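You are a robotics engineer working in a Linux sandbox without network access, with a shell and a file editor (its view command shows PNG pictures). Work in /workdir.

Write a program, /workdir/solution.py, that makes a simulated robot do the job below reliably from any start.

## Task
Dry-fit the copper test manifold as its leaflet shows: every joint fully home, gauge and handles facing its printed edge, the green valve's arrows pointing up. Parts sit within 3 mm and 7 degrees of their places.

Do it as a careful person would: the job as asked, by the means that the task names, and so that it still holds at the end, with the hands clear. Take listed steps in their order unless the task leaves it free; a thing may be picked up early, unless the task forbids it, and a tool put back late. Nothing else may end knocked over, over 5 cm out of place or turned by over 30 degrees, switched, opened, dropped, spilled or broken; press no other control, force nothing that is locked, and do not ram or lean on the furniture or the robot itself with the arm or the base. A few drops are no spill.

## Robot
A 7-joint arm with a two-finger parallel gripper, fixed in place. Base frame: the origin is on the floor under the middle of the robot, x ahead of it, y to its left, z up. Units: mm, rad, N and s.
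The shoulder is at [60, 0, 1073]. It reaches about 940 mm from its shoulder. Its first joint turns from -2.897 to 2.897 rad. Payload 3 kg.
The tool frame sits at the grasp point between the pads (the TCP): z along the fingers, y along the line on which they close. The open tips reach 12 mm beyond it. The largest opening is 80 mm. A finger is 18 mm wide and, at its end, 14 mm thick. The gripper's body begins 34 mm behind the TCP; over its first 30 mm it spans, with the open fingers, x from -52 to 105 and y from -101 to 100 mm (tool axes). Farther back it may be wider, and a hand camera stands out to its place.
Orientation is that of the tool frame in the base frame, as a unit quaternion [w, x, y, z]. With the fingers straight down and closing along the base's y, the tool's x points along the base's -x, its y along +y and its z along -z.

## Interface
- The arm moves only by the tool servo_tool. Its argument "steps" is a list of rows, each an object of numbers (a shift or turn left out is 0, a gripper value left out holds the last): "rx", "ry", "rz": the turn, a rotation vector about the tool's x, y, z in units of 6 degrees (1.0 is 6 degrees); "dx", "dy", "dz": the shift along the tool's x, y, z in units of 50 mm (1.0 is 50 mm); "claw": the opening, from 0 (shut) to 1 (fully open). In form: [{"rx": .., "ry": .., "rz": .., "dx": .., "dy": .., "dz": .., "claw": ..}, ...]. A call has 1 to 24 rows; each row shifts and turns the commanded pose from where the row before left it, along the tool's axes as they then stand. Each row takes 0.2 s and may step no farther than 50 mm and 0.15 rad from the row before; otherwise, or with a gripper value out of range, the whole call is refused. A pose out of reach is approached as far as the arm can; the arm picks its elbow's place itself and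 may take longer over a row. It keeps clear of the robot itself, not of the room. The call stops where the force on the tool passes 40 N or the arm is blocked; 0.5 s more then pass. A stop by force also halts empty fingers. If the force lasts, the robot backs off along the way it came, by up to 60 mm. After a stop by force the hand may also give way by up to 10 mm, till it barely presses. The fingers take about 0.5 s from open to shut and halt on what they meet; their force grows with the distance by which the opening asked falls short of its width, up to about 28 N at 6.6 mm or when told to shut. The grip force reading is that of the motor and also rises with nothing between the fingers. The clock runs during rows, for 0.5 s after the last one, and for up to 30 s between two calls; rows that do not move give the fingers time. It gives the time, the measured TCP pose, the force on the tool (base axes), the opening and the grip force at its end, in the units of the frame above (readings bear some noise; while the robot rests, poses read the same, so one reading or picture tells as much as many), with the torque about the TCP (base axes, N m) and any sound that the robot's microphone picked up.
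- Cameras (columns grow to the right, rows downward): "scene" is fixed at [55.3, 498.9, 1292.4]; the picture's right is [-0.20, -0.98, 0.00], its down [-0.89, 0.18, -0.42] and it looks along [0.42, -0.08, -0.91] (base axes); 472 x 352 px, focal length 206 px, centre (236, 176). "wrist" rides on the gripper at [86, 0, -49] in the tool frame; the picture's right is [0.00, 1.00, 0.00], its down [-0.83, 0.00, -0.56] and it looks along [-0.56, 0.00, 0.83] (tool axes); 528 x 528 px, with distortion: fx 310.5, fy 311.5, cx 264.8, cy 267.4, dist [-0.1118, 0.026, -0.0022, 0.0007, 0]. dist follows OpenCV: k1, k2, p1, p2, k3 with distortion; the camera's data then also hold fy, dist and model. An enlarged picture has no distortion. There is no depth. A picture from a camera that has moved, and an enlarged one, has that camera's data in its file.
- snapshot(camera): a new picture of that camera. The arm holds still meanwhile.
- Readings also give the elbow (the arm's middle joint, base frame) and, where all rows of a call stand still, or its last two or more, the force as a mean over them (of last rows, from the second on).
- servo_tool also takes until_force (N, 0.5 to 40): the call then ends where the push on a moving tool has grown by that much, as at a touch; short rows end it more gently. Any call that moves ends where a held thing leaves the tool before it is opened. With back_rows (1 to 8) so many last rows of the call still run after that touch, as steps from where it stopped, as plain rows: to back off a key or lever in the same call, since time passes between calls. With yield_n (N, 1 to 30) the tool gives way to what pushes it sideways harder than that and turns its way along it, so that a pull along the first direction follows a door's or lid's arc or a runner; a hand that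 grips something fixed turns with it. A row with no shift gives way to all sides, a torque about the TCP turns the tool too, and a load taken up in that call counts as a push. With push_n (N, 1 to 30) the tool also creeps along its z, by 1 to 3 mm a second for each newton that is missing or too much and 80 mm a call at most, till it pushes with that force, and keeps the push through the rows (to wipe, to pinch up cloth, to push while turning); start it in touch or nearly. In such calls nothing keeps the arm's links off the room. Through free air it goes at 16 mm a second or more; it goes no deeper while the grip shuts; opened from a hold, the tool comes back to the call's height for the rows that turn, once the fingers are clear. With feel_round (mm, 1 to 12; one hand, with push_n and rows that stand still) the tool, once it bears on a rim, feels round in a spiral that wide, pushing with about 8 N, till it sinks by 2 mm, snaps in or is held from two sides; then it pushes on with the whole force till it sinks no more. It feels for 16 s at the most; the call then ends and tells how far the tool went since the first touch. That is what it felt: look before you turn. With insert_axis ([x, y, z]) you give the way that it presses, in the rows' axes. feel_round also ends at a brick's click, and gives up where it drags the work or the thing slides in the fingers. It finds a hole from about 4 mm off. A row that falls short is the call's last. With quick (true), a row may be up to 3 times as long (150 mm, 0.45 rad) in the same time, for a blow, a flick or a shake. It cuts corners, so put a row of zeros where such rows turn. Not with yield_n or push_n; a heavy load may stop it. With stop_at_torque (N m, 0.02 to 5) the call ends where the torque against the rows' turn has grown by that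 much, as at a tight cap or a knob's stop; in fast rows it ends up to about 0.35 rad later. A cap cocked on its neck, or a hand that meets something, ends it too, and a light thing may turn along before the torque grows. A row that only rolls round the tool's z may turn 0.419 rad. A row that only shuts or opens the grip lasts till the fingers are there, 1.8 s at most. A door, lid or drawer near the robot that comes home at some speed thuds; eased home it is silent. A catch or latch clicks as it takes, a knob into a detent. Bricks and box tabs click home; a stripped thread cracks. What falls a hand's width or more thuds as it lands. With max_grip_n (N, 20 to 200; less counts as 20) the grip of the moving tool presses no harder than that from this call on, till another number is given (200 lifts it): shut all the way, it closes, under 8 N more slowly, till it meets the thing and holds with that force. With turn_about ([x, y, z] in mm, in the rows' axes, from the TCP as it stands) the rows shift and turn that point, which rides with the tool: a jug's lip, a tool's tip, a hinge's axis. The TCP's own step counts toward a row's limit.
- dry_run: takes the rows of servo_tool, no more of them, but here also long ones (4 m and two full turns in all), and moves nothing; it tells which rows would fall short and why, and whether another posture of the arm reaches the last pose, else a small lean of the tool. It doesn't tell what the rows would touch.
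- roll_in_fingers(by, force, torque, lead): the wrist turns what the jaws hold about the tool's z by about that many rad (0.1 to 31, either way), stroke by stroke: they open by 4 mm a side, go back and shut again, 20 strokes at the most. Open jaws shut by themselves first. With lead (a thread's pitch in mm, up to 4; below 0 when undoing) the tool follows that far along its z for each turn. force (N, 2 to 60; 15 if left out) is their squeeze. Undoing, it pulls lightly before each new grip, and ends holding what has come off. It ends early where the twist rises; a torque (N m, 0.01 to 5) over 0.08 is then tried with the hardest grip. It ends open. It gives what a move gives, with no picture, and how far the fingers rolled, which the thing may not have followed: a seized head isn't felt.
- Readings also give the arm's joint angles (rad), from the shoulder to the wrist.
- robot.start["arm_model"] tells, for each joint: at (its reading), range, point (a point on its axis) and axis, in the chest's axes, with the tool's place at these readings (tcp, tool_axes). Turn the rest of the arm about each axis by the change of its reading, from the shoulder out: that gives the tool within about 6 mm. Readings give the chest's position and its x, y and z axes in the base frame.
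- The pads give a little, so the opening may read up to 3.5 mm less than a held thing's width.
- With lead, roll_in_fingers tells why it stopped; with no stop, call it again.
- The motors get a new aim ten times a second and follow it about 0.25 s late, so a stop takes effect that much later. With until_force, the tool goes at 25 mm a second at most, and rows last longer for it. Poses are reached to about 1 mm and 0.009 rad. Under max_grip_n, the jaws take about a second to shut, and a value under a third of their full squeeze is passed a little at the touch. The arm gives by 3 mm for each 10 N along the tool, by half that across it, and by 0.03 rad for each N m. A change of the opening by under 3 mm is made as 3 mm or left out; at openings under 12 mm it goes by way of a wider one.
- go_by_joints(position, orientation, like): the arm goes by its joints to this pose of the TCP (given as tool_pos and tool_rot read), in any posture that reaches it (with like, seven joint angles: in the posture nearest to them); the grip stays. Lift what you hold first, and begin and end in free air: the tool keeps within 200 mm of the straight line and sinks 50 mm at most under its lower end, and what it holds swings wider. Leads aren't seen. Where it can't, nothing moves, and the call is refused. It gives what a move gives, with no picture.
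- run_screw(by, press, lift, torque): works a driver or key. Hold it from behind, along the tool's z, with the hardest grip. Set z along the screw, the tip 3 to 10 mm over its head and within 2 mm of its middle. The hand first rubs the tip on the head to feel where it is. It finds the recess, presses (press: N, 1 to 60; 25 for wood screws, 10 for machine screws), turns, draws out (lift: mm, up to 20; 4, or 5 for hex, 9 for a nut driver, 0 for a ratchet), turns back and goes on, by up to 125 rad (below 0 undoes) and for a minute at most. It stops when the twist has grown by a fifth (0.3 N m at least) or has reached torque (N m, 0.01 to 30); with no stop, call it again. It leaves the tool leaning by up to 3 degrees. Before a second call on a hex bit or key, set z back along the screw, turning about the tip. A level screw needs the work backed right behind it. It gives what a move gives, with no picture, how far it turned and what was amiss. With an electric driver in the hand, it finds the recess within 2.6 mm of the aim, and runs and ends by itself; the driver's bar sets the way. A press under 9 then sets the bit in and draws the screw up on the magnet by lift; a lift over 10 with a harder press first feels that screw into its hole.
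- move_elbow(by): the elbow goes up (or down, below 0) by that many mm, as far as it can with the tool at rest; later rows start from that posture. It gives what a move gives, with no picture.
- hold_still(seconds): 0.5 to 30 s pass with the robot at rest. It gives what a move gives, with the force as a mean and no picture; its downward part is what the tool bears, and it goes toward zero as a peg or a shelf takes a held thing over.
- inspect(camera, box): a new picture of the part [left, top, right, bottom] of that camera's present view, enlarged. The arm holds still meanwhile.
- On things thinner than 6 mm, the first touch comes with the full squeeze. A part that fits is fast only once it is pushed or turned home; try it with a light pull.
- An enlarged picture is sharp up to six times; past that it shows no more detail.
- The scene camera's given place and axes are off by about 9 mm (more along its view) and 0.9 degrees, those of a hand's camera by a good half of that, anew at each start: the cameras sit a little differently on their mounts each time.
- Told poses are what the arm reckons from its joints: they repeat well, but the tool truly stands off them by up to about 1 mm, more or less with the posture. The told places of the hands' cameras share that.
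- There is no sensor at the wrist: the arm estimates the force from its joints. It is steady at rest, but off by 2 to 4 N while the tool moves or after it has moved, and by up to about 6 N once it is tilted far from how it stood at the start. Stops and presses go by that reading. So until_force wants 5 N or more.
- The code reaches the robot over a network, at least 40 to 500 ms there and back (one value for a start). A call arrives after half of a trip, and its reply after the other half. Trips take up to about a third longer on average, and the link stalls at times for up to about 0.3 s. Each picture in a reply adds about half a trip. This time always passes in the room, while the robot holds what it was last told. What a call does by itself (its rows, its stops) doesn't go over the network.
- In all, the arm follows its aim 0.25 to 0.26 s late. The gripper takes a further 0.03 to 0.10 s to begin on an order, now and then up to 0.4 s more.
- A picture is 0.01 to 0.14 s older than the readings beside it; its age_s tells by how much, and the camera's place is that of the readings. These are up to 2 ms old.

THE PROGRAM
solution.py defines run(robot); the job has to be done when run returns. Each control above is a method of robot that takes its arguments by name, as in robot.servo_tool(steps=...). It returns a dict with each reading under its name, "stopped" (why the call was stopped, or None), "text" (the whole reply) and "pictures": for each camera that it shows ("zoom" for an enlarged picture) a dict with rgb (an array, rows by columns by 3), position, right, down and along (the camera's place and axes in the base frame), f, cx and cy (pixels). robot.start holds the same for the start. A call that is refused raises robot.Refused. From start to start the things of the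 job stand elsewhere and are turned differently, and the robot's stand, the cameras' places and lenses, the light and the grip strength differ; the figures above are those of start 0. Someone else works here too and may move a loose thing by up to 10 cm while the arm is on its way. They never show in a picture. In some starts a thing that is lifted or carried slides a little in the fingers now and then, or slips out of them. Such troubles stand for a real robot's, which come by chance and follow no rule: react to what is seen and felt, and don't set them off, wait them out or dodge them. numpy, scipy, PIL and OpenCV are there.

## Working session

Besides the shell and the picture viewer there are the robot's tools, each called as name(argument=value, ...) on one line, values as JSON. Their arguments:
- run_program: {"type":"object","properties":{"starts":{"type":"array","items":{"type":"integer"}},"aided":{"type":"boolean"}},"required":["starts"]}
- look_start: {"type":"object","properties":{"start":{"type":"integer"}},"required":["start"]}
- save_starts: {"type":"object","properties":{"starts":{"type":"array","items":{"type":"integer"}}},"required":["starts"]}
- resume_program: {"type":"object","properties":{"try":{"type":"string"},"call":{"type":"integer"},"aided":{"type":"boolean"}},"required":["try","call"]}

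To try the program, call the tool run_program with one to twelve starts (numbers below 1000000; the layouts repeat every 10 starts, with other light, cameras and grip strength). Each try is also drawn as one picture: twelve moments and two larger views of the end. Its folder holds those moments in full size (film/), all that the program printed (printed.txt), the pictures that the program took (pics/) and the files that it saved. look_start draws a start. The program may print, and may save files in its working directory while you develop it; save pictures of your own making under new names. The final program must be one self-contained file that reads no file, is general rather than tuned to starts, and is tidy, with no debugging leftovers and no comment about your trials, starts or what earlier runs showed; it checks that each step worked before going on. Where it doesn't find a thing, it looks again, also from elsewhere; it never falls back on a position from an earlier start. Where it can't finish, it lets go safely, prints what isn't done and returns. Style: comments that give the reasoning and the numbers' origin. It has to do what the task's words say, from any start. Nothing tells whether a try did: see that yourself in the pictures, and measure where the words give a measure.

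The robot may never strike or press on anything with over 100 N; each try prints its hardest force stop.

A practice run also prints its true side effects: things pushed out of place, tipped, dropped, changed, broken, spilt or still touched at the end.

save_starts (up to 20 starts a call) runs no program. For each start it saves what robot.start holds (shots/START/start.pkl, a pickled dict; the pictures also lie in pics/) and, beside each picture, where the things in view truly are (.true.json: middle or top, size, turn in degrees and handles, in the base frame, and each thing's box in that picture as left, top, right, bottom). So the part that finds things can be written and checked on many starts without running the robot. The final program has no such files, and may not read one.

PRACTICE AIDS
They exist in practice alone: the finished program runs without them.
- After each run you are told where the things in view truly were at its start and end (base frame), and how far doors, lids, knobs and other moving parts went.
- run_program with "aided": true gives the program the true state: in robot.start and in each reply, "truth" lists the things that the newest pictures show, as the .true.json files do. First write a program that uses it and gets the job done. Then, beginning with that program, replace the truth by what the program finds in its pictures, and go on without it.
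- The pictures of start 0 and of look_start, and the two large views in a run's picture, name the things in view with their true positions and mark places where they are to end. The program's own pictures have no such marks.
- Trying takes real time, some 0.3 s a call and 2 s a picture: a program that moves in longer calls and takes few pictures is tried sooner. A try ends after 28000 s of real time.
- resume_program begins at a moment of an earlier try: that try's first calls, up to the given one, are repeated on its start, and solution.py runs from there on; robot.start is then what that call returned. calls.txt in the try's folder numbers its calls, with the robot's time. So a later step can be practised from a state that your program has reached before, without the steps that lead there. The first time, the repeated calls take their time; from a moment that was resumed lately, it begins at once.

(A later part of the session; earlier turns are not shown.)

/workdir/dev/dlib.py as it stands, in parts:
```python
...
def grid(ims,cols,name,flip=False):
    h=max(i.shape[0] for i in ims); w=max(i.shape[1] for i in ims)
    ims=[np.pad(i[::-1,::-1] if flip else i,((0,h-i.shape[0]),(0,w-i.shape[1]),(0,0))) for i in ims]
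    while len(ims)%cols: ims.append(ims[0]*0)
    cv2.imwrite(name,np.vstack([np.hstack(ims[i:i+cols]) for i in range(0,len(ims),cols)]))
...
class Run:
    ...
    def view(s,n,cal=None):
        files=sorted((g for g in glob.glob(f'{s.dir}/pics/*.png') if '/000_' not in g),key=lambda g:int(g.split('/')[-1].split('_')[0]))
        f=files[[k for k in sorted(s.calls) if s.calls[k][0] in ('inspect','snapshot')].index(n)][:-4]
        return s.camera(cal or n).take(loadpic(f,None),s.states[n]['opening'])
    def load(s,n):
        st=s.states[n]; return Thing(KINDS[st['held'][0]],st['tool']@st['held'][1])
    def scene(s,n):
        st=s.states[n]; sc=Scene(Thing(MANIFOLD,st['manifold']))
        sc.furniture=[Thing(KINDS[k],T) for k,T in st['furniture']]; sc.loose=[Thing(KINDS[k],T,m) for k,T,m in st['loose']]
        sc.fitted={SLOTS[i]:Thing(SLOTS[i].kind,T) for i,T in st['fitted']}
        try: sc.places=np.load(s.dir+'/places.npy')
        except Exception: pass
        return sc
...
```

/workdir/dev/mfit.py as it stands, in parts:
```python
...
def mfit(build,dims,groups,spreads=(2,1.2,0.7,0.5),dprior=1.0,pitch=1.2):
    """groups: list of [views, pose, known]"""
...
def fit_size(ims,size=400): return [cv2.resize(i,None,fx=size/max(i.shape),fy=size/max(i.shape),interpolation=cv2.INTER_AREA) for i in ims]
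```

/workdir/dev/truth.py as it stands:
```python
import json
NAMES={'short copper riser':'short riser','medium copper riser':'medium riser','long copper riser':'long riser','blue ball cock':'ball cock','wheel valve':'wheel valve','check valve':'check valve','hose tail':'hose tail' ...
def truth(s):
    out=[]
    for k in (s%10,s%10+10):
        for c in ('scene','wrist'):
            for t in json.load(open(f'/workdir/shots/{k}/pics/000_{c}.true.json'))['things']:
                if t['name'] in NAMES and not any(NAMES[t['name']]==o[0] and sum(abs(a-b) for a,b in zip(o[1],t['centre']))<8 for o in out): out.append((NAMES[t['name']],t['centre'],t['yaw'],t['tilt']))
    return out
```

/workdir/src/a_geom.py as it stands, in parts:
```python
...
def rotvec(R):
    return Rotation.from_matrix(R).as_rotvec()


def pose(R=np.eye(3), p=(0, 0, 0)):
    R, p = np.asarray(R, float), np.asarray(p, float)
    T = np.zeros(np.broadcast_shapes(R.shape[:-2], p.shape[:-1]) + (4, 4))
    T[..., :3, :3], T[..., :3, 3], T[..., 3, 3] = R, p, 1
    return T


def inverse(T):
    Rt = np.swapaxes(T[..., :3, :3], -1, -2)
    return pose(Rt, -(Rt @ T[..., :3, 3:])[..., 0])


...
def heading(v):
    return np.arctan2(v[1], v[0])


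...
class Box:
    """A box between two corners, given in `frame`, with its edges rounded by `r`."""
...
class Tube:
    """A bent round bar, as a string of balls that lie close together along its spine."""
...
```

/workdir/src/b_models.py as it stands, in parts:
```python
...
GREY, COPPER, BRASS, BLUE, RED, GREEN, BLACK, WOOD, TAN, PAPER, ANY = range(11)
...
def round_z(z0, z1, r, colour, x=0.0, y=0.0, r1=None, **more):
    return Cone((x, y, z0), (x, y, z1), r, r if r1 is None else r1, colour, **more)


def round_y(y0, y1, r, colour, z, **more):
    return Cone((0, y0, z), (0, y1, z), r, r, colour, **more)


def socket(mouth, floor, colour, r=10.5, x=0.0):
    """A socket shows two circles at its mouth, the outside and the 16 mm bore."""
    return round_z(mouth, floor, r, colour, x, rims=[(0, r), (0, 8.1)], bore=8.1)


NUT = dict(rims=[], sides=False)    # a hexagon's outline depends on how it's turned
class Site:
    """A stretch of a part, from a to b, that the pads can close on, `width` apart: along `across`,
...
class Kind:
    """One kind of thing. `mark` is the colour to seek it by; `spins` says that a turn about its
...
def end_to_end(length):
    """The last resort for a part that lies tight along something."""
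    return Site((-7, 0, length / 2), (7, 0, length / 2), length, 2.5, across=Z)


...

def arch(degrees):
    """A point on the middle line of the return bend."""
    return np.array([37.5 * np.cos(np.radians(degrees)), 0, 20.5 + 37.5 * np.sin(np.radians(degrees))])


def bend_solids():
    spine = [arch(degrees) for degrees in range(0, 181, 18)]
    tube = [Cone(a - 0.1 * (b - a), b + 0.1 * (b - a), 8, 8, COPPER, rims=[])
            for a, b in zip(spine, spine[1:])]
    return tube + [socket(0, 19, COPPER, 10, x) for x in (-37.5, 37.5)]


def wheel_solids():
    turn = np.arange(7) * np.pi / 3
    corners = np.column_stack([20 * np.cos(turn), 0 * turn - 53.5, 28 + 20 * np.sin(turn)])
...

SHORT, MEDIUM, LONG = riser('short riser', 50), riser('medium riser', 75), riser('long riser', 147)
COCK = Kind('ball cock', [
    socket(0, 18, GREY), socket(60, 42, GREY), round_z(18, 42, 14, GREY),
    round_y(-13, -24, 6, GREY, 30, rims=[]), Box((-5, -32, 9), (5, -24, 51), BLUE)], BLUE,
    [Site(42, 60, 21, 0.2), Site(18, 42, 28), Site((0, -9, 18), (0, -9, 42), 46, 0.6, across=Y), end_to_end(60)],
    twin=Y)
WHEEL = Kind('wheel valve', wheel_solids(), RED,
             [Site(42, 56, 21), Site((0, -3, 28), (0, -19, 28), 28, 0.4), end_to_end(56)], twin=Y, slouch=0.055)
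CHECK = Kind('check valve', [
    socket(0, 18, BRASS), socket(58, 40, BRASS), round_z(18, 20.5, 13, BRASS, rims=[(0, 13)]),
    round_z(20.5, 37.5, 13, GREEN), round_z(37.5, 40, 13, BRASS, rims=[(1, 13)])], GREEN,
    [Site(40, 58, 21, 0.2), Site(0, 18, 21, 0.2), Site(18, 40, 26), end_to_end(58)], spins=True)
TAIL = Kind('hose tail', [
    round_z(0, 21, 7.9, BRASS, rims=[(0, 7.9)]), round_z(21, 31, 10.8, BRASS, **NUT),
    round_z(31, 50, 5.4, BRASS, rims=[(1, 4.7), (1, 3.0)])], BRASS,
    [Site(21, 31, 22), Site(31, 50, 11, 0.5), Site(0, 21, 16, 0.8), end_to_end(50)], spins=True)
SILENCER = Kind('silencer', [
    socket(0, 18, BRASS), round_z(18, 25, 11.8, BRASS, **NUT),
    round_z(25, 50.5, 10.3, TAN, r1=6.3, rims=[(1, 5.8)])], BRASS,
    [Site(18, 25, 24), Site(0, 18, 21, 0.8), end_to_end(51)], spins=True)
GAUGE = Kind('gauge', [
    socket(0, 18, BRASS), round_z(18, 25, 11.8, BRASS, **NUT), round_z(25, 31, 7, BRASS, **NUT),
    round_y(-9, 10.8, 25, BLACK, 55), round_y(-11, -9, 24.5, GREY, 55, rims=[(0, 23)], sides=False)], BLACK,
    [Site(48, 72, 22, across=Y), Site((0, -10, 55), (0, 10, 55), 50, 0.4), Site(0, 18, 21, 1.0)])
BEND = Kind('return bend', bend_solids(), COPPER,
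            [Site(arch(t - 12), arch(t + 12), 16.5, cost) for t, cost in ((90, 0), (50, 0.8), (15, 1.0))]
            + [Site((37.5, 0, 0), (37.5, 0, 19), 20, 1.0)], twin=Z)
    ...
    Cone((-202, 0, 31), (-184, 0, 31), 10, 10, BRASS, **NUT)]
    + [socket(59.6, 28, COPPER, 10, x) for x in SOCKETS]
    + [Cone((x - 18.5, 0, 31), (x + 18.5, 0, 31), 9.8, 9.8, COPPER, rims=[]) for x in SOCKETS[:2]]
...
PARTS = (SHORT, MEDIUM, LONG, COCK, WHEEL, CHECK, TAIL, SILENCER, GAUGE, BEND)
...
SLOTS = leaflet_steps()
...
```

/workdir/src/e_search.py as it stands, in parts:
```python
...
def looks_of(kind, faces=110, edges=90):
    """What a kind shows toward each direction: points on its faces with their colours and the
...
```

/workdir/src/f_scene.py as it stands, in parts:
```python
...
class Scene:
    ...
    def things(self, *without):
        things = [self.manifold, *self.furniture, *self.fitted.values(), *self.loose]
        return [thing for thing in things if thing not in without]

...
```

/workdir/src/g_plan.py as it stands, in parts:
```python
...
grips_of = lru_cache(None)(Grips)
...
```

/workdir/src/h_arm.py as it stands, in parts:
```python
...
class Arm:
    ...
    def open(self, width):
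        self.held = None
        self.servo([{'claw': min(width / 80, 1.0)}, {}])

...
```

View /workdir/view/a.png

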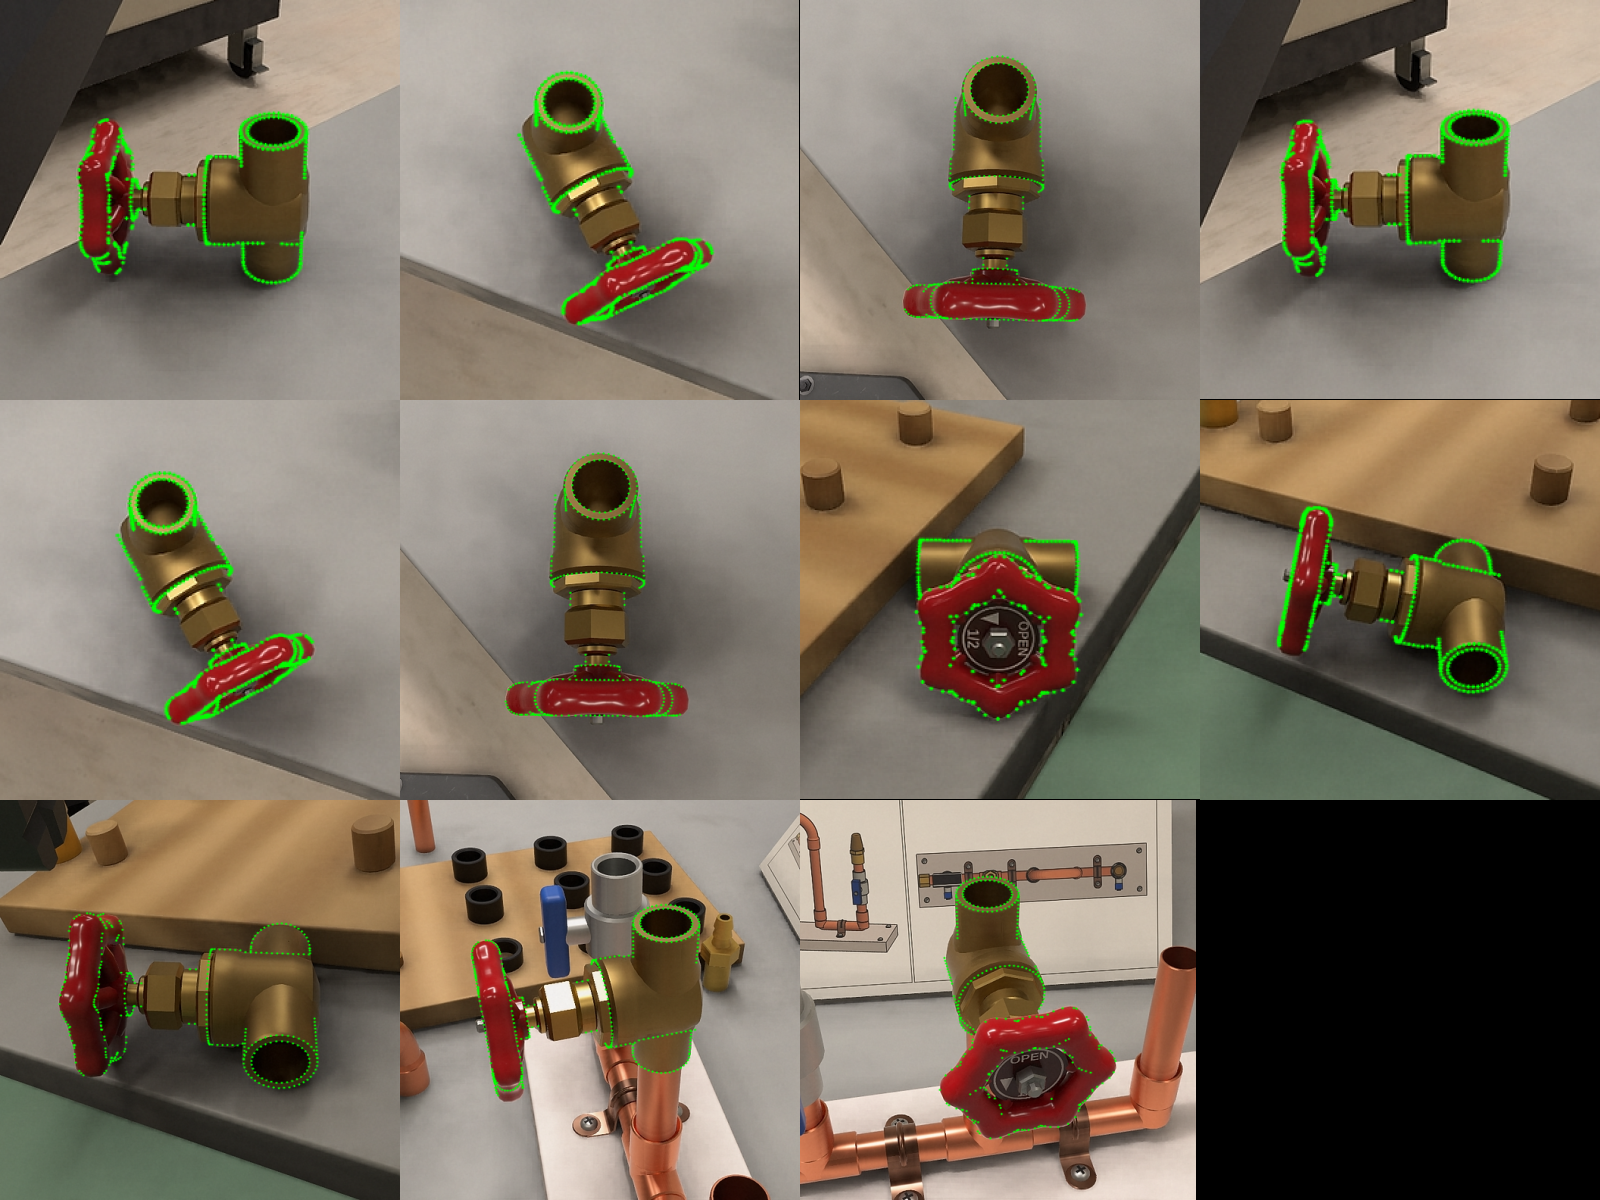

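```bash
cd /workdir; cat >> dev/mfit.py <<'EOF'
import inspect
def defaults(f): return {k:p.default for k,p in inspect.signature(f).parameters.items()}
def picks(r,kind):
    """groups of the two examine views and the pre-grasp view, for each pick of the kind"""
    out=[]; ns=sorted(r.states); pc=[k for k in ns if r.calls[k][0]=='inspect']
    for n in ns[1:]:
        a,b=r.states[n-1],r.states[n]
        if a['held'] is None and b['held'] and b['held'][0]==kind.name:
            sc=r.scene(n-1); L=r.load(n); t=min(sc.loose,key=lambda t:np.linalg.norm(t.centre-L.centre))
            out.append([[r.view(k) for k in [k for k in pc if k<n][-3:]],L.pose,sc.things(t)])
    return out
def verifies(r,kind):
    out=[]; ns=sorted(r.states); pc=[k for k in ns if r.calls[k][0]=='inspect']
    for n in ns[1:]:
        a,b=r.states[n-1],r.states[n]
        if 'fitted' in a and len(b['fitted'])>len(a['fitted']) and SLOTS[b['fitted'][-1][0]].kind is kind:
            ks=[k for k in pc if k>n][:2]
            if len(ks)<2 or ks[1]+1 not in r.states: continue
            sc=r.scene(ks[1]+1); t=sc.fitted[SLOTS[b['fitted'][-1][0]]]
            out.append([[r.view(k) for k in ks],t.pose,sc.things(t)])
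    return out
def holds(r,kind):
    return [[[r.view(k)],r.load(k+1).pose,[]] for k in sorted(r.states) if r.calls[k][0]=='inspect' and r.states[k]['held'] and r.states[k]['held'][0]==kind.name and k+1 in r.states and r.states[k+1]['held']]
EOF
cat > dev/v.py <<'EOF'
from mfit import *
r=Run('010_start14'); q=Run('010_start13')
def cock(rs=10.5,rm=10.3,bore=8.2,rb=14,rb2=14,zc=1.0,rn=6,hx=5,y0=-24,y1=-32,hz=21,rr=2.5,h=60):
    return [round_z(0,18,rs,GREY,rims=[(0.02,rm),(0,bore)],bore=8.1),round_z(h,42,rs,GREY,rims=[(0.02,rm),(0,bore)],bore=8.1),
       round_z(h/2-12+zc,h/2+12-zc,rb,GREY,rims=[(0,rb),(1,rb)]),round_y(-13,-24,rn,GREY,h/2,rims=[]),Box((-hx,y1,h/2-hz),(hx,y0,h/2+hz),BLUE,r=rr)]
groups=picks(r,COCK)+picks(q,COCK)+verifies(r,COCK)+holds(r,COCK)[1::2]+holds(q,COCK)[:1]
groups[-1][1]=q.load(289).pose@pose(p=(0,0,1))
ims,poses=mfit(cock,defaults(cock),groups,(2,1.2,0.7,0.5))
for T,g in zip(poses,groups): f=inverse(g[1])@T; print(f[:3,3],np.degrees(rotvec(f[:3,:3])),np.degrees(heading(T[:3,0])))
grid(fit_size(ims),4,'/workdir/view/a.png',flip=True)
EOF
cd dev; export OMP_NUM_THREADS=1 OPENBLAS_NUM_THREADS=1; time python v.py
```

```text
{'rs': (10.58, 0.03), 'rm': (9.71, 0.04), 'bore': (7.93, 0.04), 'rb': (13.94, 0.03), 'rb2': (14.0, 1.0), 'zc': (1.17, 0.06), 'rn': (6.02, 0.06), 'hx': (6.4, 0.07), 'y0': (-22.1, 0.08), 'y1': (-31.87, 0.08), 'hz': (20.95, 0.12), 'rr': (2.85, 0.24), 'h': (57.74, 0.15)}
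met [0.81 0.78 0.73 0.81 0.78 0.79 0.71 0.79 0.82 0.83 0.87 0.84 0.81 0.66 0.73 0.85] 0.78919387
[ 1.34 -0.36  2.25] [-0.7  -0.96 -0.73] 37.15411920878021
[ 0.75 -0.88  1.78] [-0.83 -0.59 -0.8 ] -57.47544504375702
[ 0.65 -0.51  2.12] [-0.78 -0.42  0.27] 17.314460156698193
[0.27 0.04 1.46] [ 0.03 -0.09 -1.84] -45.823648422865716
[ 0.26 -0.06  1.6 ] [-0.02 -0.09 -0.05] -46.56187996085199
[-0.82  1.74 -0.26] [4.39 2.42 0.12] -44.44726725675964
[-0.69 -0.76  2.76] [-0.46  0.45 -1.41] -46.53083116945068
[-0.3   0.13  1.33] [-0.48 -0.22  0.8 ] -89.47411812772852
real	0m6.723s
user	0m6.517s
sys	0m0.117s
```

View /workdir/view/a.png

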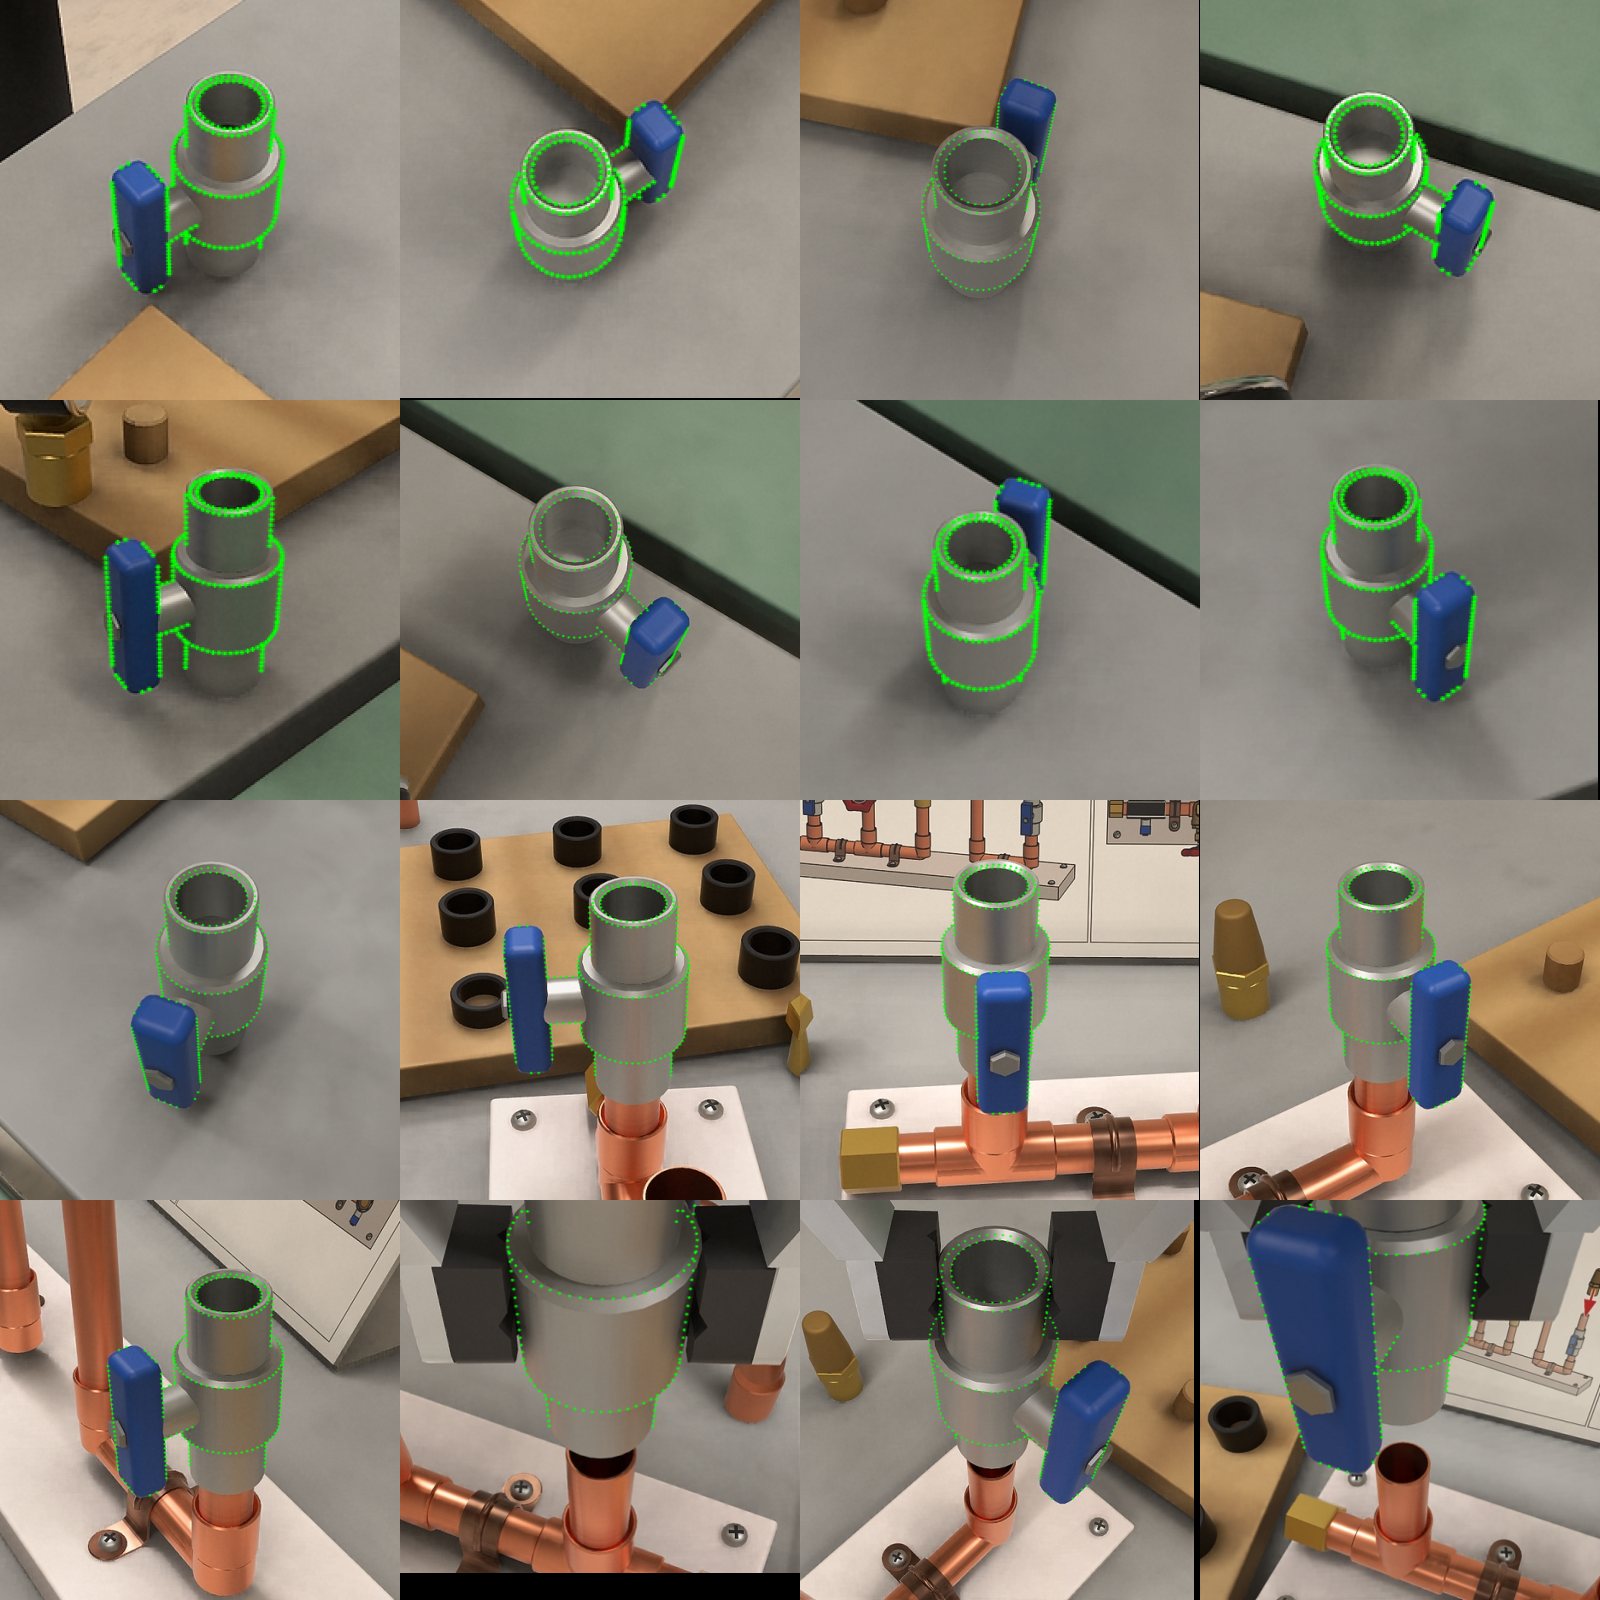

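```bash
cd /workdir; cat > dev/v.py <<'EOF'
from mfit import *
r=Run('010_start14'); q=Run('010_start13')
def sock(m,f,c,rs,zc,rm,bore,x=0): 
    L=abs(m-f); return round_z(m,f,rs,c,x,rims=[(zc/L,rs),(0,rm),(0,bore)],bore=8.1)
def cock(rs=10.5,sc=0.8,rm=9.8,bore=8.2,rb=14,zc=1.2,rn=6,hx=6.4,y0=-22.1,y1=-31.9,hz=21,rr=2.8):
    h=60
    return [sock(0,20,GREY,rs,sc,rm,bore),sock(h,40,GREY,rs,sc,rm,bore),
       round_z(h/2-12+zc,h/2+12-zc,rb,GREY),round_y(-13,-24,rn,GREY,h/2,rims=[]),Box((-hx,y1,h/2-hz),(hx,y0,h/2+hz),BLUE,r=rr)]
def check(rs=10.5,sc=0.8,rm=9.8,bore=8.2,rb=13,zg=20.5,zc=19):
    h=58
    return [sock(0,20,BRASS,rs,sc,rm,bore),sock(h,h-20,BRASS,rs,sc,rm,bore),round_z(zc,zg,rb,BRASS,rims=[]),round_z(zg,h-zg,rb,GREEN),round_z(h-zg,h-zc,rb,BRASS,rims=[])]
def sil(rs=10.5,z0=0,r0=10.8,r1=6.6,h=50.5,rt=5.8):
    return [round_z(z0,18,rs,BRASS,rims=[(0,rs)]),round_z(18,25,11.8,BRASS,**NUT),round_z(25,h,r0,TAN,r1=r1,rims=[(1,rt)])]
def gauge(rs=10.5,R=25,y0=-9,y1=10.3,zc=55,rf=24.5,yf=-11,ri=22):
    return [round_z(0,18,rs,BRASS,rims=[(0,rs)]),round_z(18,25,11.8,BRASS,**NUT),round_z(25,31,7,BRASS,**NUT),round_y(y0,y1,R,BLACK,zc),round_y(yf,y0,rf,GREY,zc,rims=[(0,ri)],sides=False)]
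def bend(rs=10,rt=8,zs=19,zc=20.5,R=37.5,H=37.5):
    t=np.linspace(0,np.pi,48); return [Tube(np.column_stack([R*np.cos(t),0*t,zc+H*np.sin(t)]),rt,COPPER)]+[round_z(0,zs,rs,COPPER,x,rims=[(0,rs),(1,rs),(0,8.1)],bore=8.1) for x in (-R,R)]
ims=[]
for f,k in ((cock,COCK),(check,CHECK),(sil,SILENCER),(gauge,GAUGE),(bend,BEND)):
    groups=picks(r,k)+picks(q,k)+verifies(r,k)+holds(r,k)[1::2]+(holds(q,k)[:1] if k is not COCK else [])
    print(k.name)
    im,poses=mfit(f,defaults(f),groups,(2,1.2,0.7,0.5))
    for T,g in zip(poses,groups): e=inverse(g[1])@T; print('  ',e[:3,3],np.degrees(rotvec(e[:3,:3])),round(np.degrees(heading(T[:3,0])),1))
    ims+=[im[0],im[-3],im[-2],im[-1]]
grid(fit_size(ims),4,'/workdir/view/a.png',flip=True)
EOF
cd dev; export OMP_NUM_THREADS=1 OPENBLAS_NUM_THREADS=1; time python v.py
```

```text
ball cock
{'rs': (10.5, 0.03), 'sc': (0.5, 0.07), 'rm': (9.78, 0.05), 'bore': (9.2, 0.03), 'rb': (13.95, 0.03), 'zc': (1.2, 0.06), 'rn': (6.01, 0.06), 'hx': (6.4, 0.07), 'y0': (-22.06, 0.09), 'y1': (-31.86, 0.08), 'hz': (20.95, 0.13), 'rr': (2.88, 0.24)}
met [0.77 0.78 0.76 0.83 0.75 0.81 0.65 0.71 0.86 0.88 0.88 0.85 0.85 0.68 0.81] 0.7937288
   [ 1.39 -0.16  1.16] [-0.28 -1.01 -0.7 ] 37.2
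   [ 0.58 -0.87  0.76] [-0.77 -0.17 -0.79] -57.5
   [ 0.59 -0.49  1.13] [-0.67 -0.31  0.27] 17.3
   [ 0.36 -0.    0.6 ] [ 0.18 -0.05 -1.81] -45.8
   [ 0.27 -0.16  0.59] [-0.   -0.02 -0.05] -46.6
   [-0.84  2.09  2.7 ] [0.36 0.43 0.04] -44.6
   [-0.79 -0.85  1.91] [-0.41  0.36 -1.47] -46.6
check valve
{'rs': (10.53, 0.03), 'sc': (0.47, 0.08), 'rm': (10.22, 0.05), 'bore': (9.26, 0.06), 'rb': (13.27, 0.04), 'zg': (20.01, 0.06), 'zc': (19.0, 1.0)}
met [0.8  0.92 0.89 0.93 0.88 0.99] 0.9003234
   [-0.56  0.08  0.43] [0.2  0.3  0.82] 141.0
   [0.18 0.28 0.11] [-0.21  0.16 -0.79] -89.0
   [-0.03  0.18 -0.8 ] [ 3.44  0.35 -0.03] -90.0
silencer
{'rs': (10.44, 0.06), 'z0': (0.15, 0.64), 'r0': (11.01, 0.13), 'r1': (7.04, 0.07), 'h': (50.3, 0.64), 'rt': (6.73, 0.06)}
met [0.9  0.86 0.83 0.91 0.92 0.84 0.9  0.89 0.93 0.97] 0.89624536
   [ 0.14 -0.12 -0.75] [-0.79  0.11  0.05] 68.9
   [-0.31 -0.09 -0.54] [-0.5   0.27  0.44] 116.6
   [-0.09 -0.09 -0.4 ] [-0.49  0.59 -0.55] 89.0
   [-0.04  0.38  0.38] [-0.27  1.31  0.  ] 90.2
   [-0.02  0.22 -0.3 ] [ 1.53  0.31 -0.01] 120.2
gauge
{'rs': (10.36, 0.14), 'R': (24.86, 0.08), 'y0': (-10.28, 0.33), 'y1': (10.13, 0.3), 'zc': (54.01, 0.42), 'rf': (24.5, 1.0), 'yf': (-11.78, 0.37), 'ri': (23.44, 0.1)}
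met [0.68 0.88 0.81] 0.78964186
   [-0.05  0.43  1.14] [-1.06  0.07  0.07] 86.0
return bend
{'rs': (10.1, 0.06), 'rt': (8.28, 0.05), 'zs': (17.84, 0.36), 'zc': (19.14, 0.54), 'R': (37.54, 0.11), 'H': (36.96, 0.58)}
met [0.89 0.86 0.94 0.93] 0.90521
   [-0.03  0.32  0.88] [ 0.15 -1.71  0.12] 69.9
   [0.77 0.82 0.39] [-0.02 -2.3   1.23] 179.9
real	0m9.311s
user	0m8.957s
sys	0m0.173s
```

View /workdir/view/a.png

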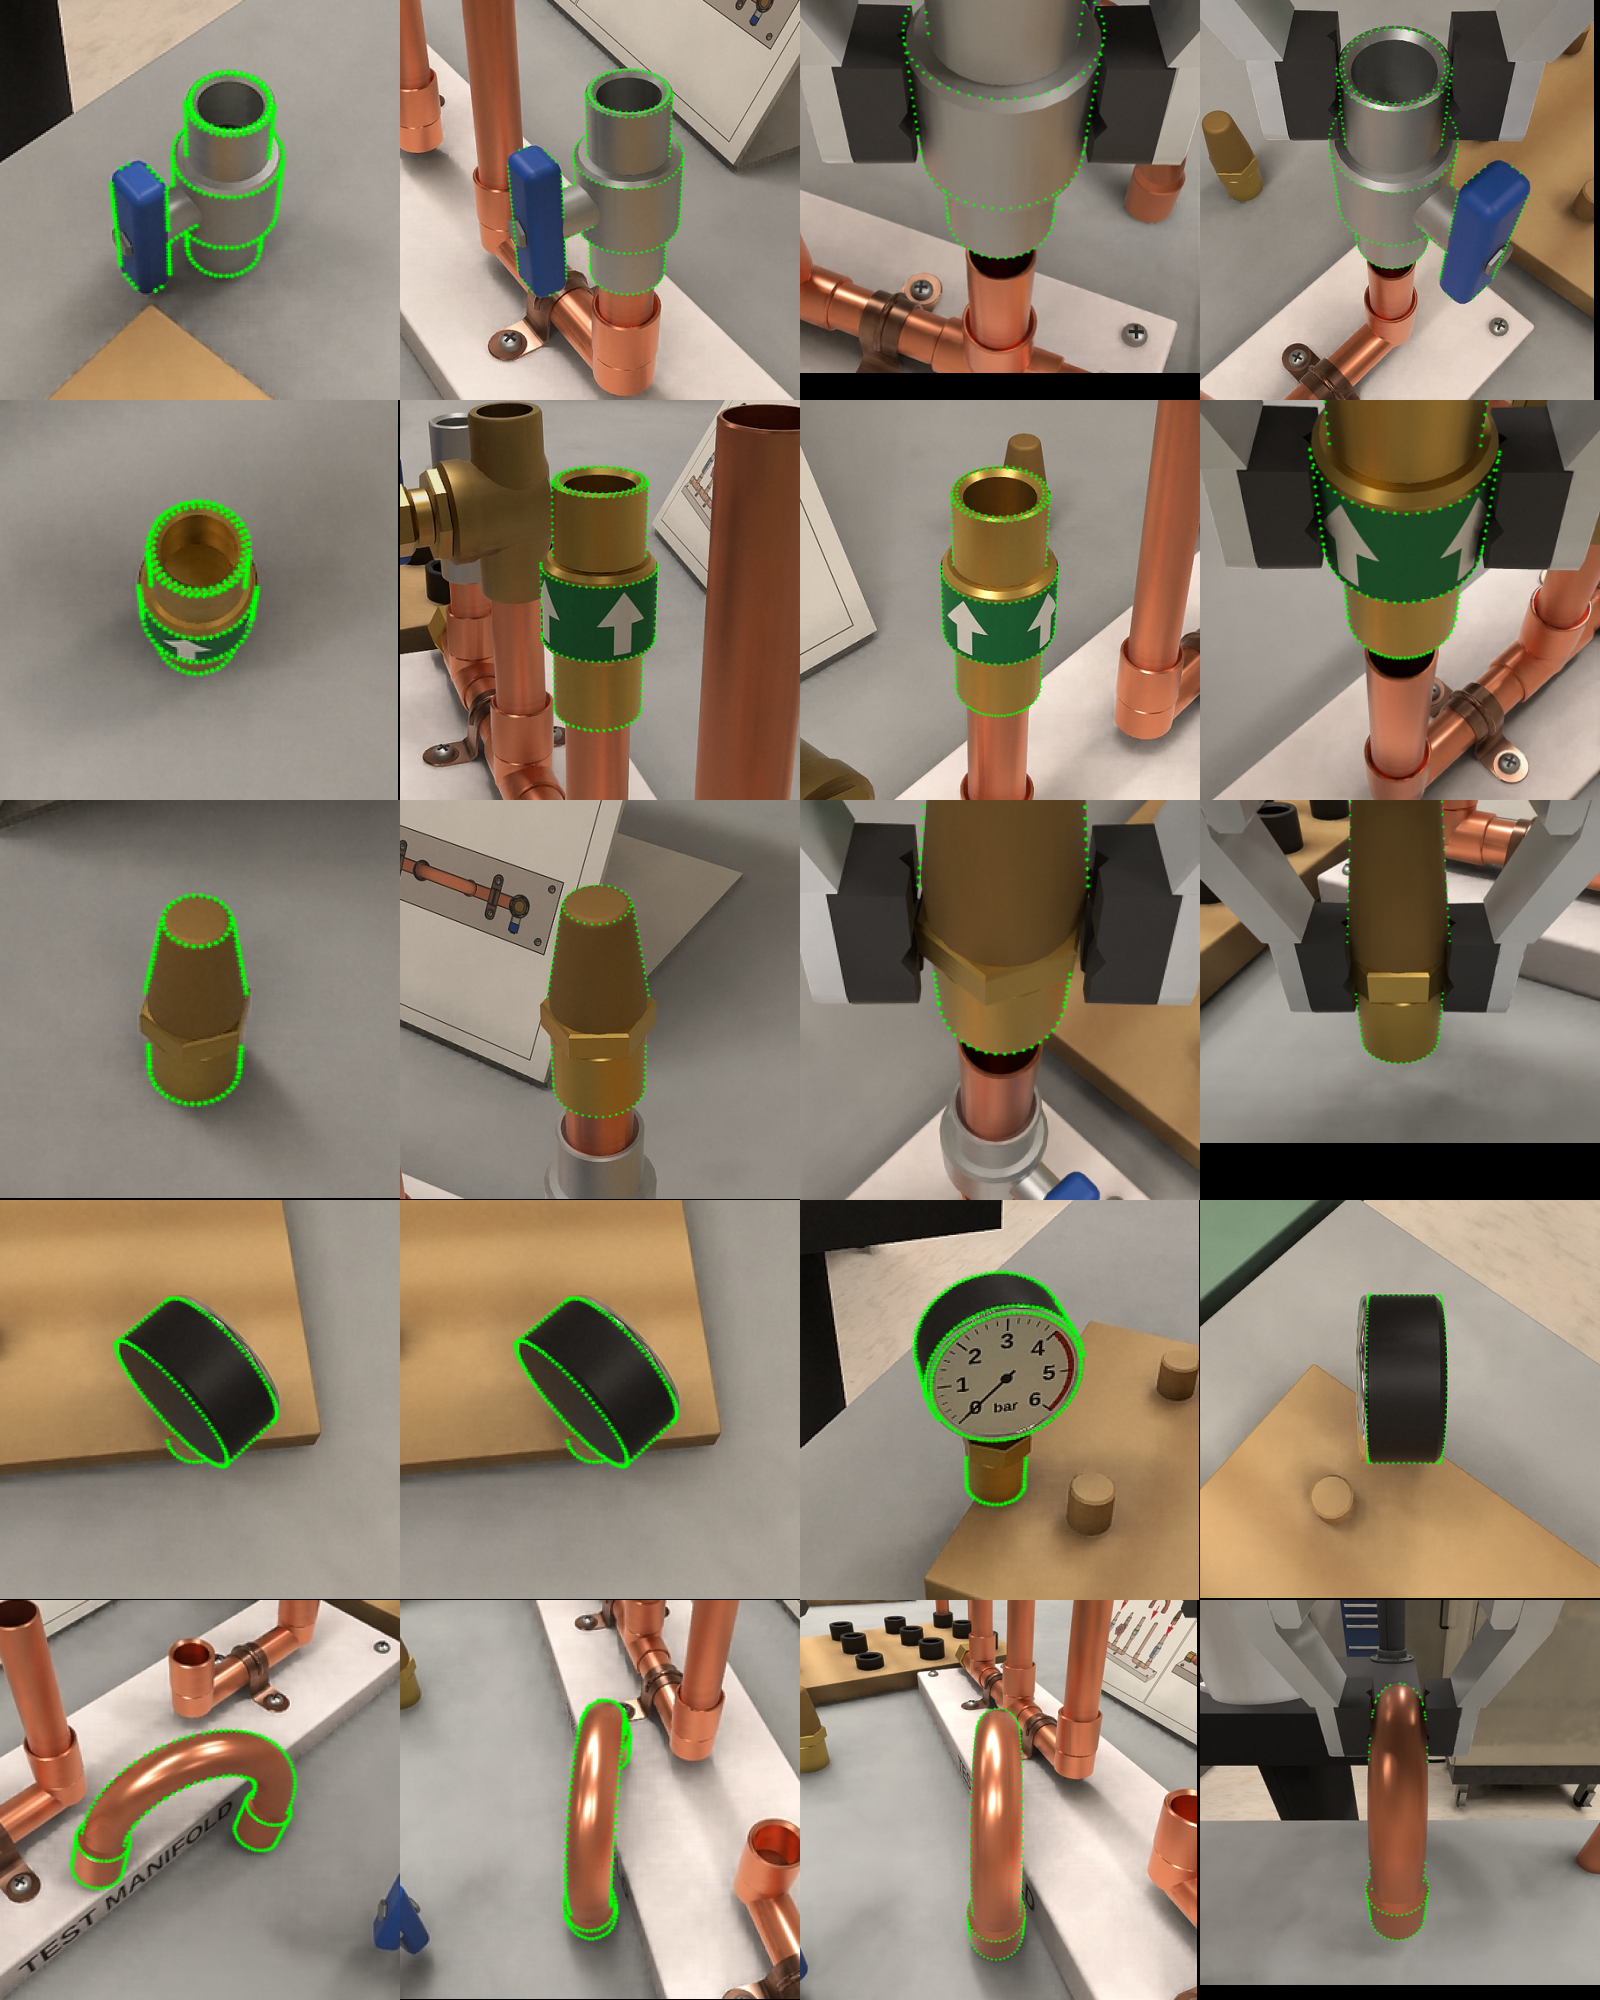

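```bash
cd /workdir; python - <<'EOF'
s=open('src/b_models.py').read()
def sub(a,b,new):
    global s
    i=s.index(a); j=s.index(b,i); s=s[:i]+new+s[j:]
sub('def socket(','NUT = ','''def socket(mouth, floor, colour, r=10.5, x=0.0, chamfered=True):
    """A socket shows two circles at its mouth: the outside, and the 16 mm bore or its chamfer."""
    rims = [(0.015, r - 0.1), (0, 9.2)] if chamfered else [(0, r), (0, 8.1)]
    return round_z(mouth, floor, r, colour, x, rims=rims, bore=8.1)


''')
sub('def arch(','SHORT, MEDIUM, LONG =','''def arch(degrees):
    """Points on the middle line of the return bend."""
    turn = np.radians(degrees)
    return np.stack([37.5 * np.cos(turn), 0 * turn, 20.2 + 37.5 * np.sin(turn)], -1)


def handwheel():
    """The middle line of the red wheel's rim, which has six lobes."""
    turn = np.linspace(0, 2 * np.pi, 85)
    radius = 19.2 + 2.0 * np.cos(6 * turn) + 0.8 * np.cos(12 * turn)
    return np.column_stack([radius * np.cos(turn), 0 * turn - 55.5, 28 + radius * np.sin(turn)])


''')
sub("COCK = Kind(","TAIL = Kind(","""COCK = Kind('ball cock', [
    socket(0, 20, GREY), socket(60, 40, GREY), round_z(19.2, 40.8, 14, GREY),
    round_y(-13, -23, 6, GREY, 30, rims=[]), Box((-6.4, -31.9, 9), (6.4, -22.1, 51), BLUE, r=2.9)], BLUE,
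    [Site(42, 60, 21, 0.2), Site(18, 42, 28), Site((0, -9, 18), (0, -9, 42), 46, 0.6, across=Y), end_to_end(60)],
    twin=Y)
WHEEL = Kind('wheel valve', [
    socket(0, 20, BRASS, 10.2, chamfered=False), socket(56, 36, BRASS, 10.2, chamfered=False),
    round_y(12, 8, 10, BRASS, 28, **NUT), round_y(8, -13, 14, BRASS, 28, rims=[]),
    round_y(-13, -21.4, 14.6, BRASS, 28, rims=[(1, 14.6)]), round_y(-21, -24.5, 13, BRASS, 28, **NUT),
    round_y(-24, -30, 8.4, BRASS, 28, rims=[]), round_y(-30, -41, 9.7, BRASS, 28, **NUT),
    round_y(-41, -47, 3.5, BRASS, 28, **NUT), round_y(-46.5, -51, 6.6, RED, 28, rims=[(0, 6.6)]),
    round_y(-51, -56, 16, ANY, 28, **NUT), Tube(handwheel(), 4.4, RED)], RED,
    [Site(44, 56, 21), Site((0, 6, 28), (0, -20, 28), 28.5, 0.2), end_to_end(56)], twin=Y, slouch=0.05)
CHECK = Kind('check valve', [
    socket(0, 20, BRASS), socket(58, 38, BRASS), round_z(18.7, 20, 13, BRASS, **NUT),
    round_z(20, 38, 13.25, GREEN), round_z(38, 39.3, 13, BRASS, **NUT)], GREEN,
    [Site(40, 58, 21, 0.2), Site(0, 18, 21, 0.2), Site(18, 40, 26), end_to_end(58)], spins=True)
""")
s=s.replace("round_z(25, 50.5, 10.3, TAN, r1=6.3, rims=[(1, 5.8)])]","round_z(25, 50.5, 11, TAN, r1=7, rims=[(1, 6.7)])]")
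s=s.replace("round_y(-9, 10.8, 25, BLACK, 55), round_y(-11, -9, 24.5, GREY, 55, rims=[(0, 23)], sides=False)]","round_y(-10, 10.2, 24.9, BLACK, 54.8), round_y(-11.5, -10, 24.5, GREY, 54.8, rims=[(0, 23.4)], sides=False)]")
s=s.replace("BEND = Kind('return bend', bend_solids(), COPPER,\n","BEND = Kind('return bend', [Tube(arch(np.linspace(0, 180, 48)), 8.25, COPPER)] + [\n    round_z(0, 18.6, 10.1, COPPER, x, rims=[(0.02, 10), (1, 10.1), (0, 8.1)], bore=8.1) for x in (-37.5, 37.5)], COPPER,\n")
s=s.replace("socket(59.6, 28, COPPER, 10, x) for x","socket(59.6, 28, COPPER, 10, x, chamfered=False) for x")
open('src/b_models.py','w').write(s)
EOF
cat dev/t2.py dev/t3.py; cd dev; export OMP_NUM_THREADS=1 OPENBLAS_NUM_THREADS=1; python - <<'EOF'
from dlib import *
for k in PARTS:
    t=time.time(); g=grips_of(k); t1=time.time(); looks_of(k); print(k.name,k.height,k.shape.half*2,len(g.poses),np.unique(g.widths,return_counts=True),round(t1-t,1),round(time.time()-t1,1))
print({t['name'] for t in json.load(open('/workdir/shots/3/pics/000_scene.true.json'))['things']})
print([t for t in json.load(open('/workdir/shots/3/pics/000_scene.true.json'))['things'] if 'manifold' in t['name'] or 'plate' in t['name']])
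EOF
```

```text
import sys; sys.path.insert(0,'/workdir/dev')
from dlib import *
from truth import truth
cv2.setNumThreads(1)
for s in map(int,sys.argv[2:]):
    cam,ws,M=survey(s); t=time.time()
    sc=Scene(Thing(MANIFOLD,shifted(M,Z*0.6))); sc.find_furniture(ws); t1=time.time()-t
    sc.review(ws,apply(M,(-40,-30,55)),(1120,620,100)); tr=truth(s); sc.map_bench(ws)
    L=sc.local(sc.places)
    print('START',s,round(t1),round(time.time()-t),len(sc.loose),[(f.kind.name[:4],*apply(inverse(M),f.pose[:3,3])[:2].round().astype(int).tolist(),round(np.degrees(heading((inverse(M)@f.pose)[:3,0])))) for f in sc.furniture],len(L),L.min(0)[:2],L.max(0)[:2],[k.name for k in sc.lacking()])
    for th in sc.loose:
        c=min((o for o in tr if o[0]==th.kind.name),key=lambda o:np.linalg.norm(th.centre-o[1]),default=None)
        d=th.centre-c[1]; tilt=np.degrees(angle_between(th.pose[:3,2],Z)); 
        if (len(th.kind.same)>1 or th.kind is CHECK) and th.kind is not BEND: tilt=min(tilt,180-tilt)
        ct=min(c[3],180-c[3]) if len(th.kind.same)>1 or th.kind is CHECK else c[3]
        bad=np.linalg.norm(d)>4 or abs(tilt-ct)>8
        if np.linalg.norm(d)<15: tr=[o for o in tr if o is not c]+[(c[0],np.array(c[1])+1e-3,999,c[3])]
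        if bad or th.merit<0.55 or sys.argv[1]=='v': print('  ',th.kind.name,apply(inverse(M),th.centre).round(),d.round(1) if np.linalg.norm(d)<30 else 'FALSE',round(tilt),c[3],round(th.merit,2),*th.note)
    for o in tr:
        if o[2]!=999: print('   MISSED',o)
    pickle.dump((sc.manifold.pose,[(f.kind.name,f.pose) for f in sc.furniture],[(f.kind.name,f.pose,f.merit) for f in sc.loose],sc.places),open(f'/workdir/dev/scene{s}.pkl','wb'))
import sys; sys.path.insert(0,'/workdir/dev')
from dlib import *
cv2.setNumThreads(1)
K={k.name:k for k in PARTS+(PIPE_BOARD,FITTINGS_BOARD,LEAFLET)}
class R: pass
for k in PARTS:
    t=time.time(); g=grips_of(k); print(k.name,len(g.costs),round(time.time()-t,1),end='; ')
print()
for s in map(int,sys.argv[1:]):
    r=R(); r.start=pickle.load(open(f'/workdir/shots/{s}/start.pkl','rb')); job=Job(r)
    Mp,f,l,pl=pickle.load(open(f'/workdir/dev/scene{s}.pkl','rb')); sc=job.scene=Scene(Thing(MANIFOLD,Mp)); sc.places=pl[sc.local(pl)[:,1]>-240]; sc.places=sc.places[sc.local(sc.places)[:,1]<100]
    sc.furniture=[Thing(K[n],T) for n,T in f]; sc.loose=[Thing(K[n],T,m) for n,T,m in l if abs(apply(inverse(Mp),T[:3,3])[0])<520 and m>0.45]; job.planner.bench=sc.bench
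    print('START',s)
    for slot in SLOTS:
        for k in range(6):
            t=time.time(); c=[p for p in sc.loose if p.kind is slot.kind]
            if not c: print('none',slot.name); break
            c=[job.choose(slot.kind)]; part=job.shut_in(slot,c[0]) or c[0]; t1=time.time()-t; th=job.things(part)
            if part.kind is CHECK and part.pose[2,2]<-.9: part.pose=part.pose@CHECK.flip(X)
            mv=job.plan_fit(part,slot,th) if part is c[0] else None; d=mv is not None
            mv=mv or job.plan_aside(part,th) or job.plan_aside(part,th,True)
            if mv is None: print('STUCK',part.kind.name,sc.local(part.centre)); sc.loose.remove(part); break
            print(' ',part.kind.name[:9],sc.local(part.centre).round()[:2],'FIT' if d else 'aside',round(mv.cost,1),mv.width,mv.grip[:3,3].round(),[round(np.degrees(angle_between((T @ mv.grip)[:3, 2], -Z))) for T in (mv.source, mv.goal)],round(t1,1),round(time.time()-t,1))
            sc.loose.remove(part)
            if d: sc.fitted[slot]=Thing(part.kind,mv.goal); break
            sc.loose.append(Thing(part.kind,mv.goal))
short riser 50.0 [15.9 15.9 50. ] 1402 (array([16., 50.]), array([510, 892])) 0.8 0.1
medium riser 75.0 [15.9 15.9 75. ] 650 (array([16.]), array([650])) 0.0 0.1
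long riser 147.0 [ 15.9  15.9 147. ] 1235 (array([16.]), array([1235])) 0.1 0.1
ball cock 60.0 [28.  45.9 60. ] 3838 (array([21., 28., 46., 60.]), array([ 862, 1448,  704,  824])) 0.5 0.3
wheel valve 56.0 [52.8 71.9 56. ] 1819 (array([21. , 28.5, 56. ]), array([871, 450, 498])) 0.8 0.7
check valve 58.0 [26.5 26.5 58. ] 1642 (array([21., 26., 58.]), array([270, 480, 892])) 0.1 0.2
hose tail 50.0 [21.6 21.6 50. ] 1307 (array([11., 16., 22., 50.]), array([111,  90, 214, 892])) 0.0 0.2
silencer 50.5 [23.6 23.6 50.5] 1130 (array([21., 24., 51.]), array([ 90, 148, 892])) 0.0 0.2
gauge 79.69999999999999 [49.8 23.6 79.7] 4199 (array([21., 22., 50.]), array([ 869,  784, 2546])) 0.9 0.2
return bend 65.92285937748443 [95.2  20.2  65.93] 3782 (array([16.5, 20. ]), array([1370, 2412])) 1.2 0.3
{'blue ball cock', 'long copper riser', 'manifold gauge', 'medium copper riser', 'wheel valve', 'check valve', 'air silencer', 'manifold leaflet', 'fittings board', 'return bend', 'short copper riser'}
[{'name': 'manifold gauge', 'centre': [677.0, -32.0, 770.0], 'size': [50.0, 22.0, 80.0], 'yaw': 105.0, 'tilt': 0, 'foot_top_z': [730.0, 810.0], 'box': [229, 152, 240, 168]}, {'name': 'manifold leaflet', 'centre': [822.0, 166.0, 863.0], 'size': [420.0, 193.0, 265.0], 'yaw': -87.0, 'tilt': 0, 'foot_top_z': [730.0, 995.0], 'box': [185, 91, 261, 162]}]
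```

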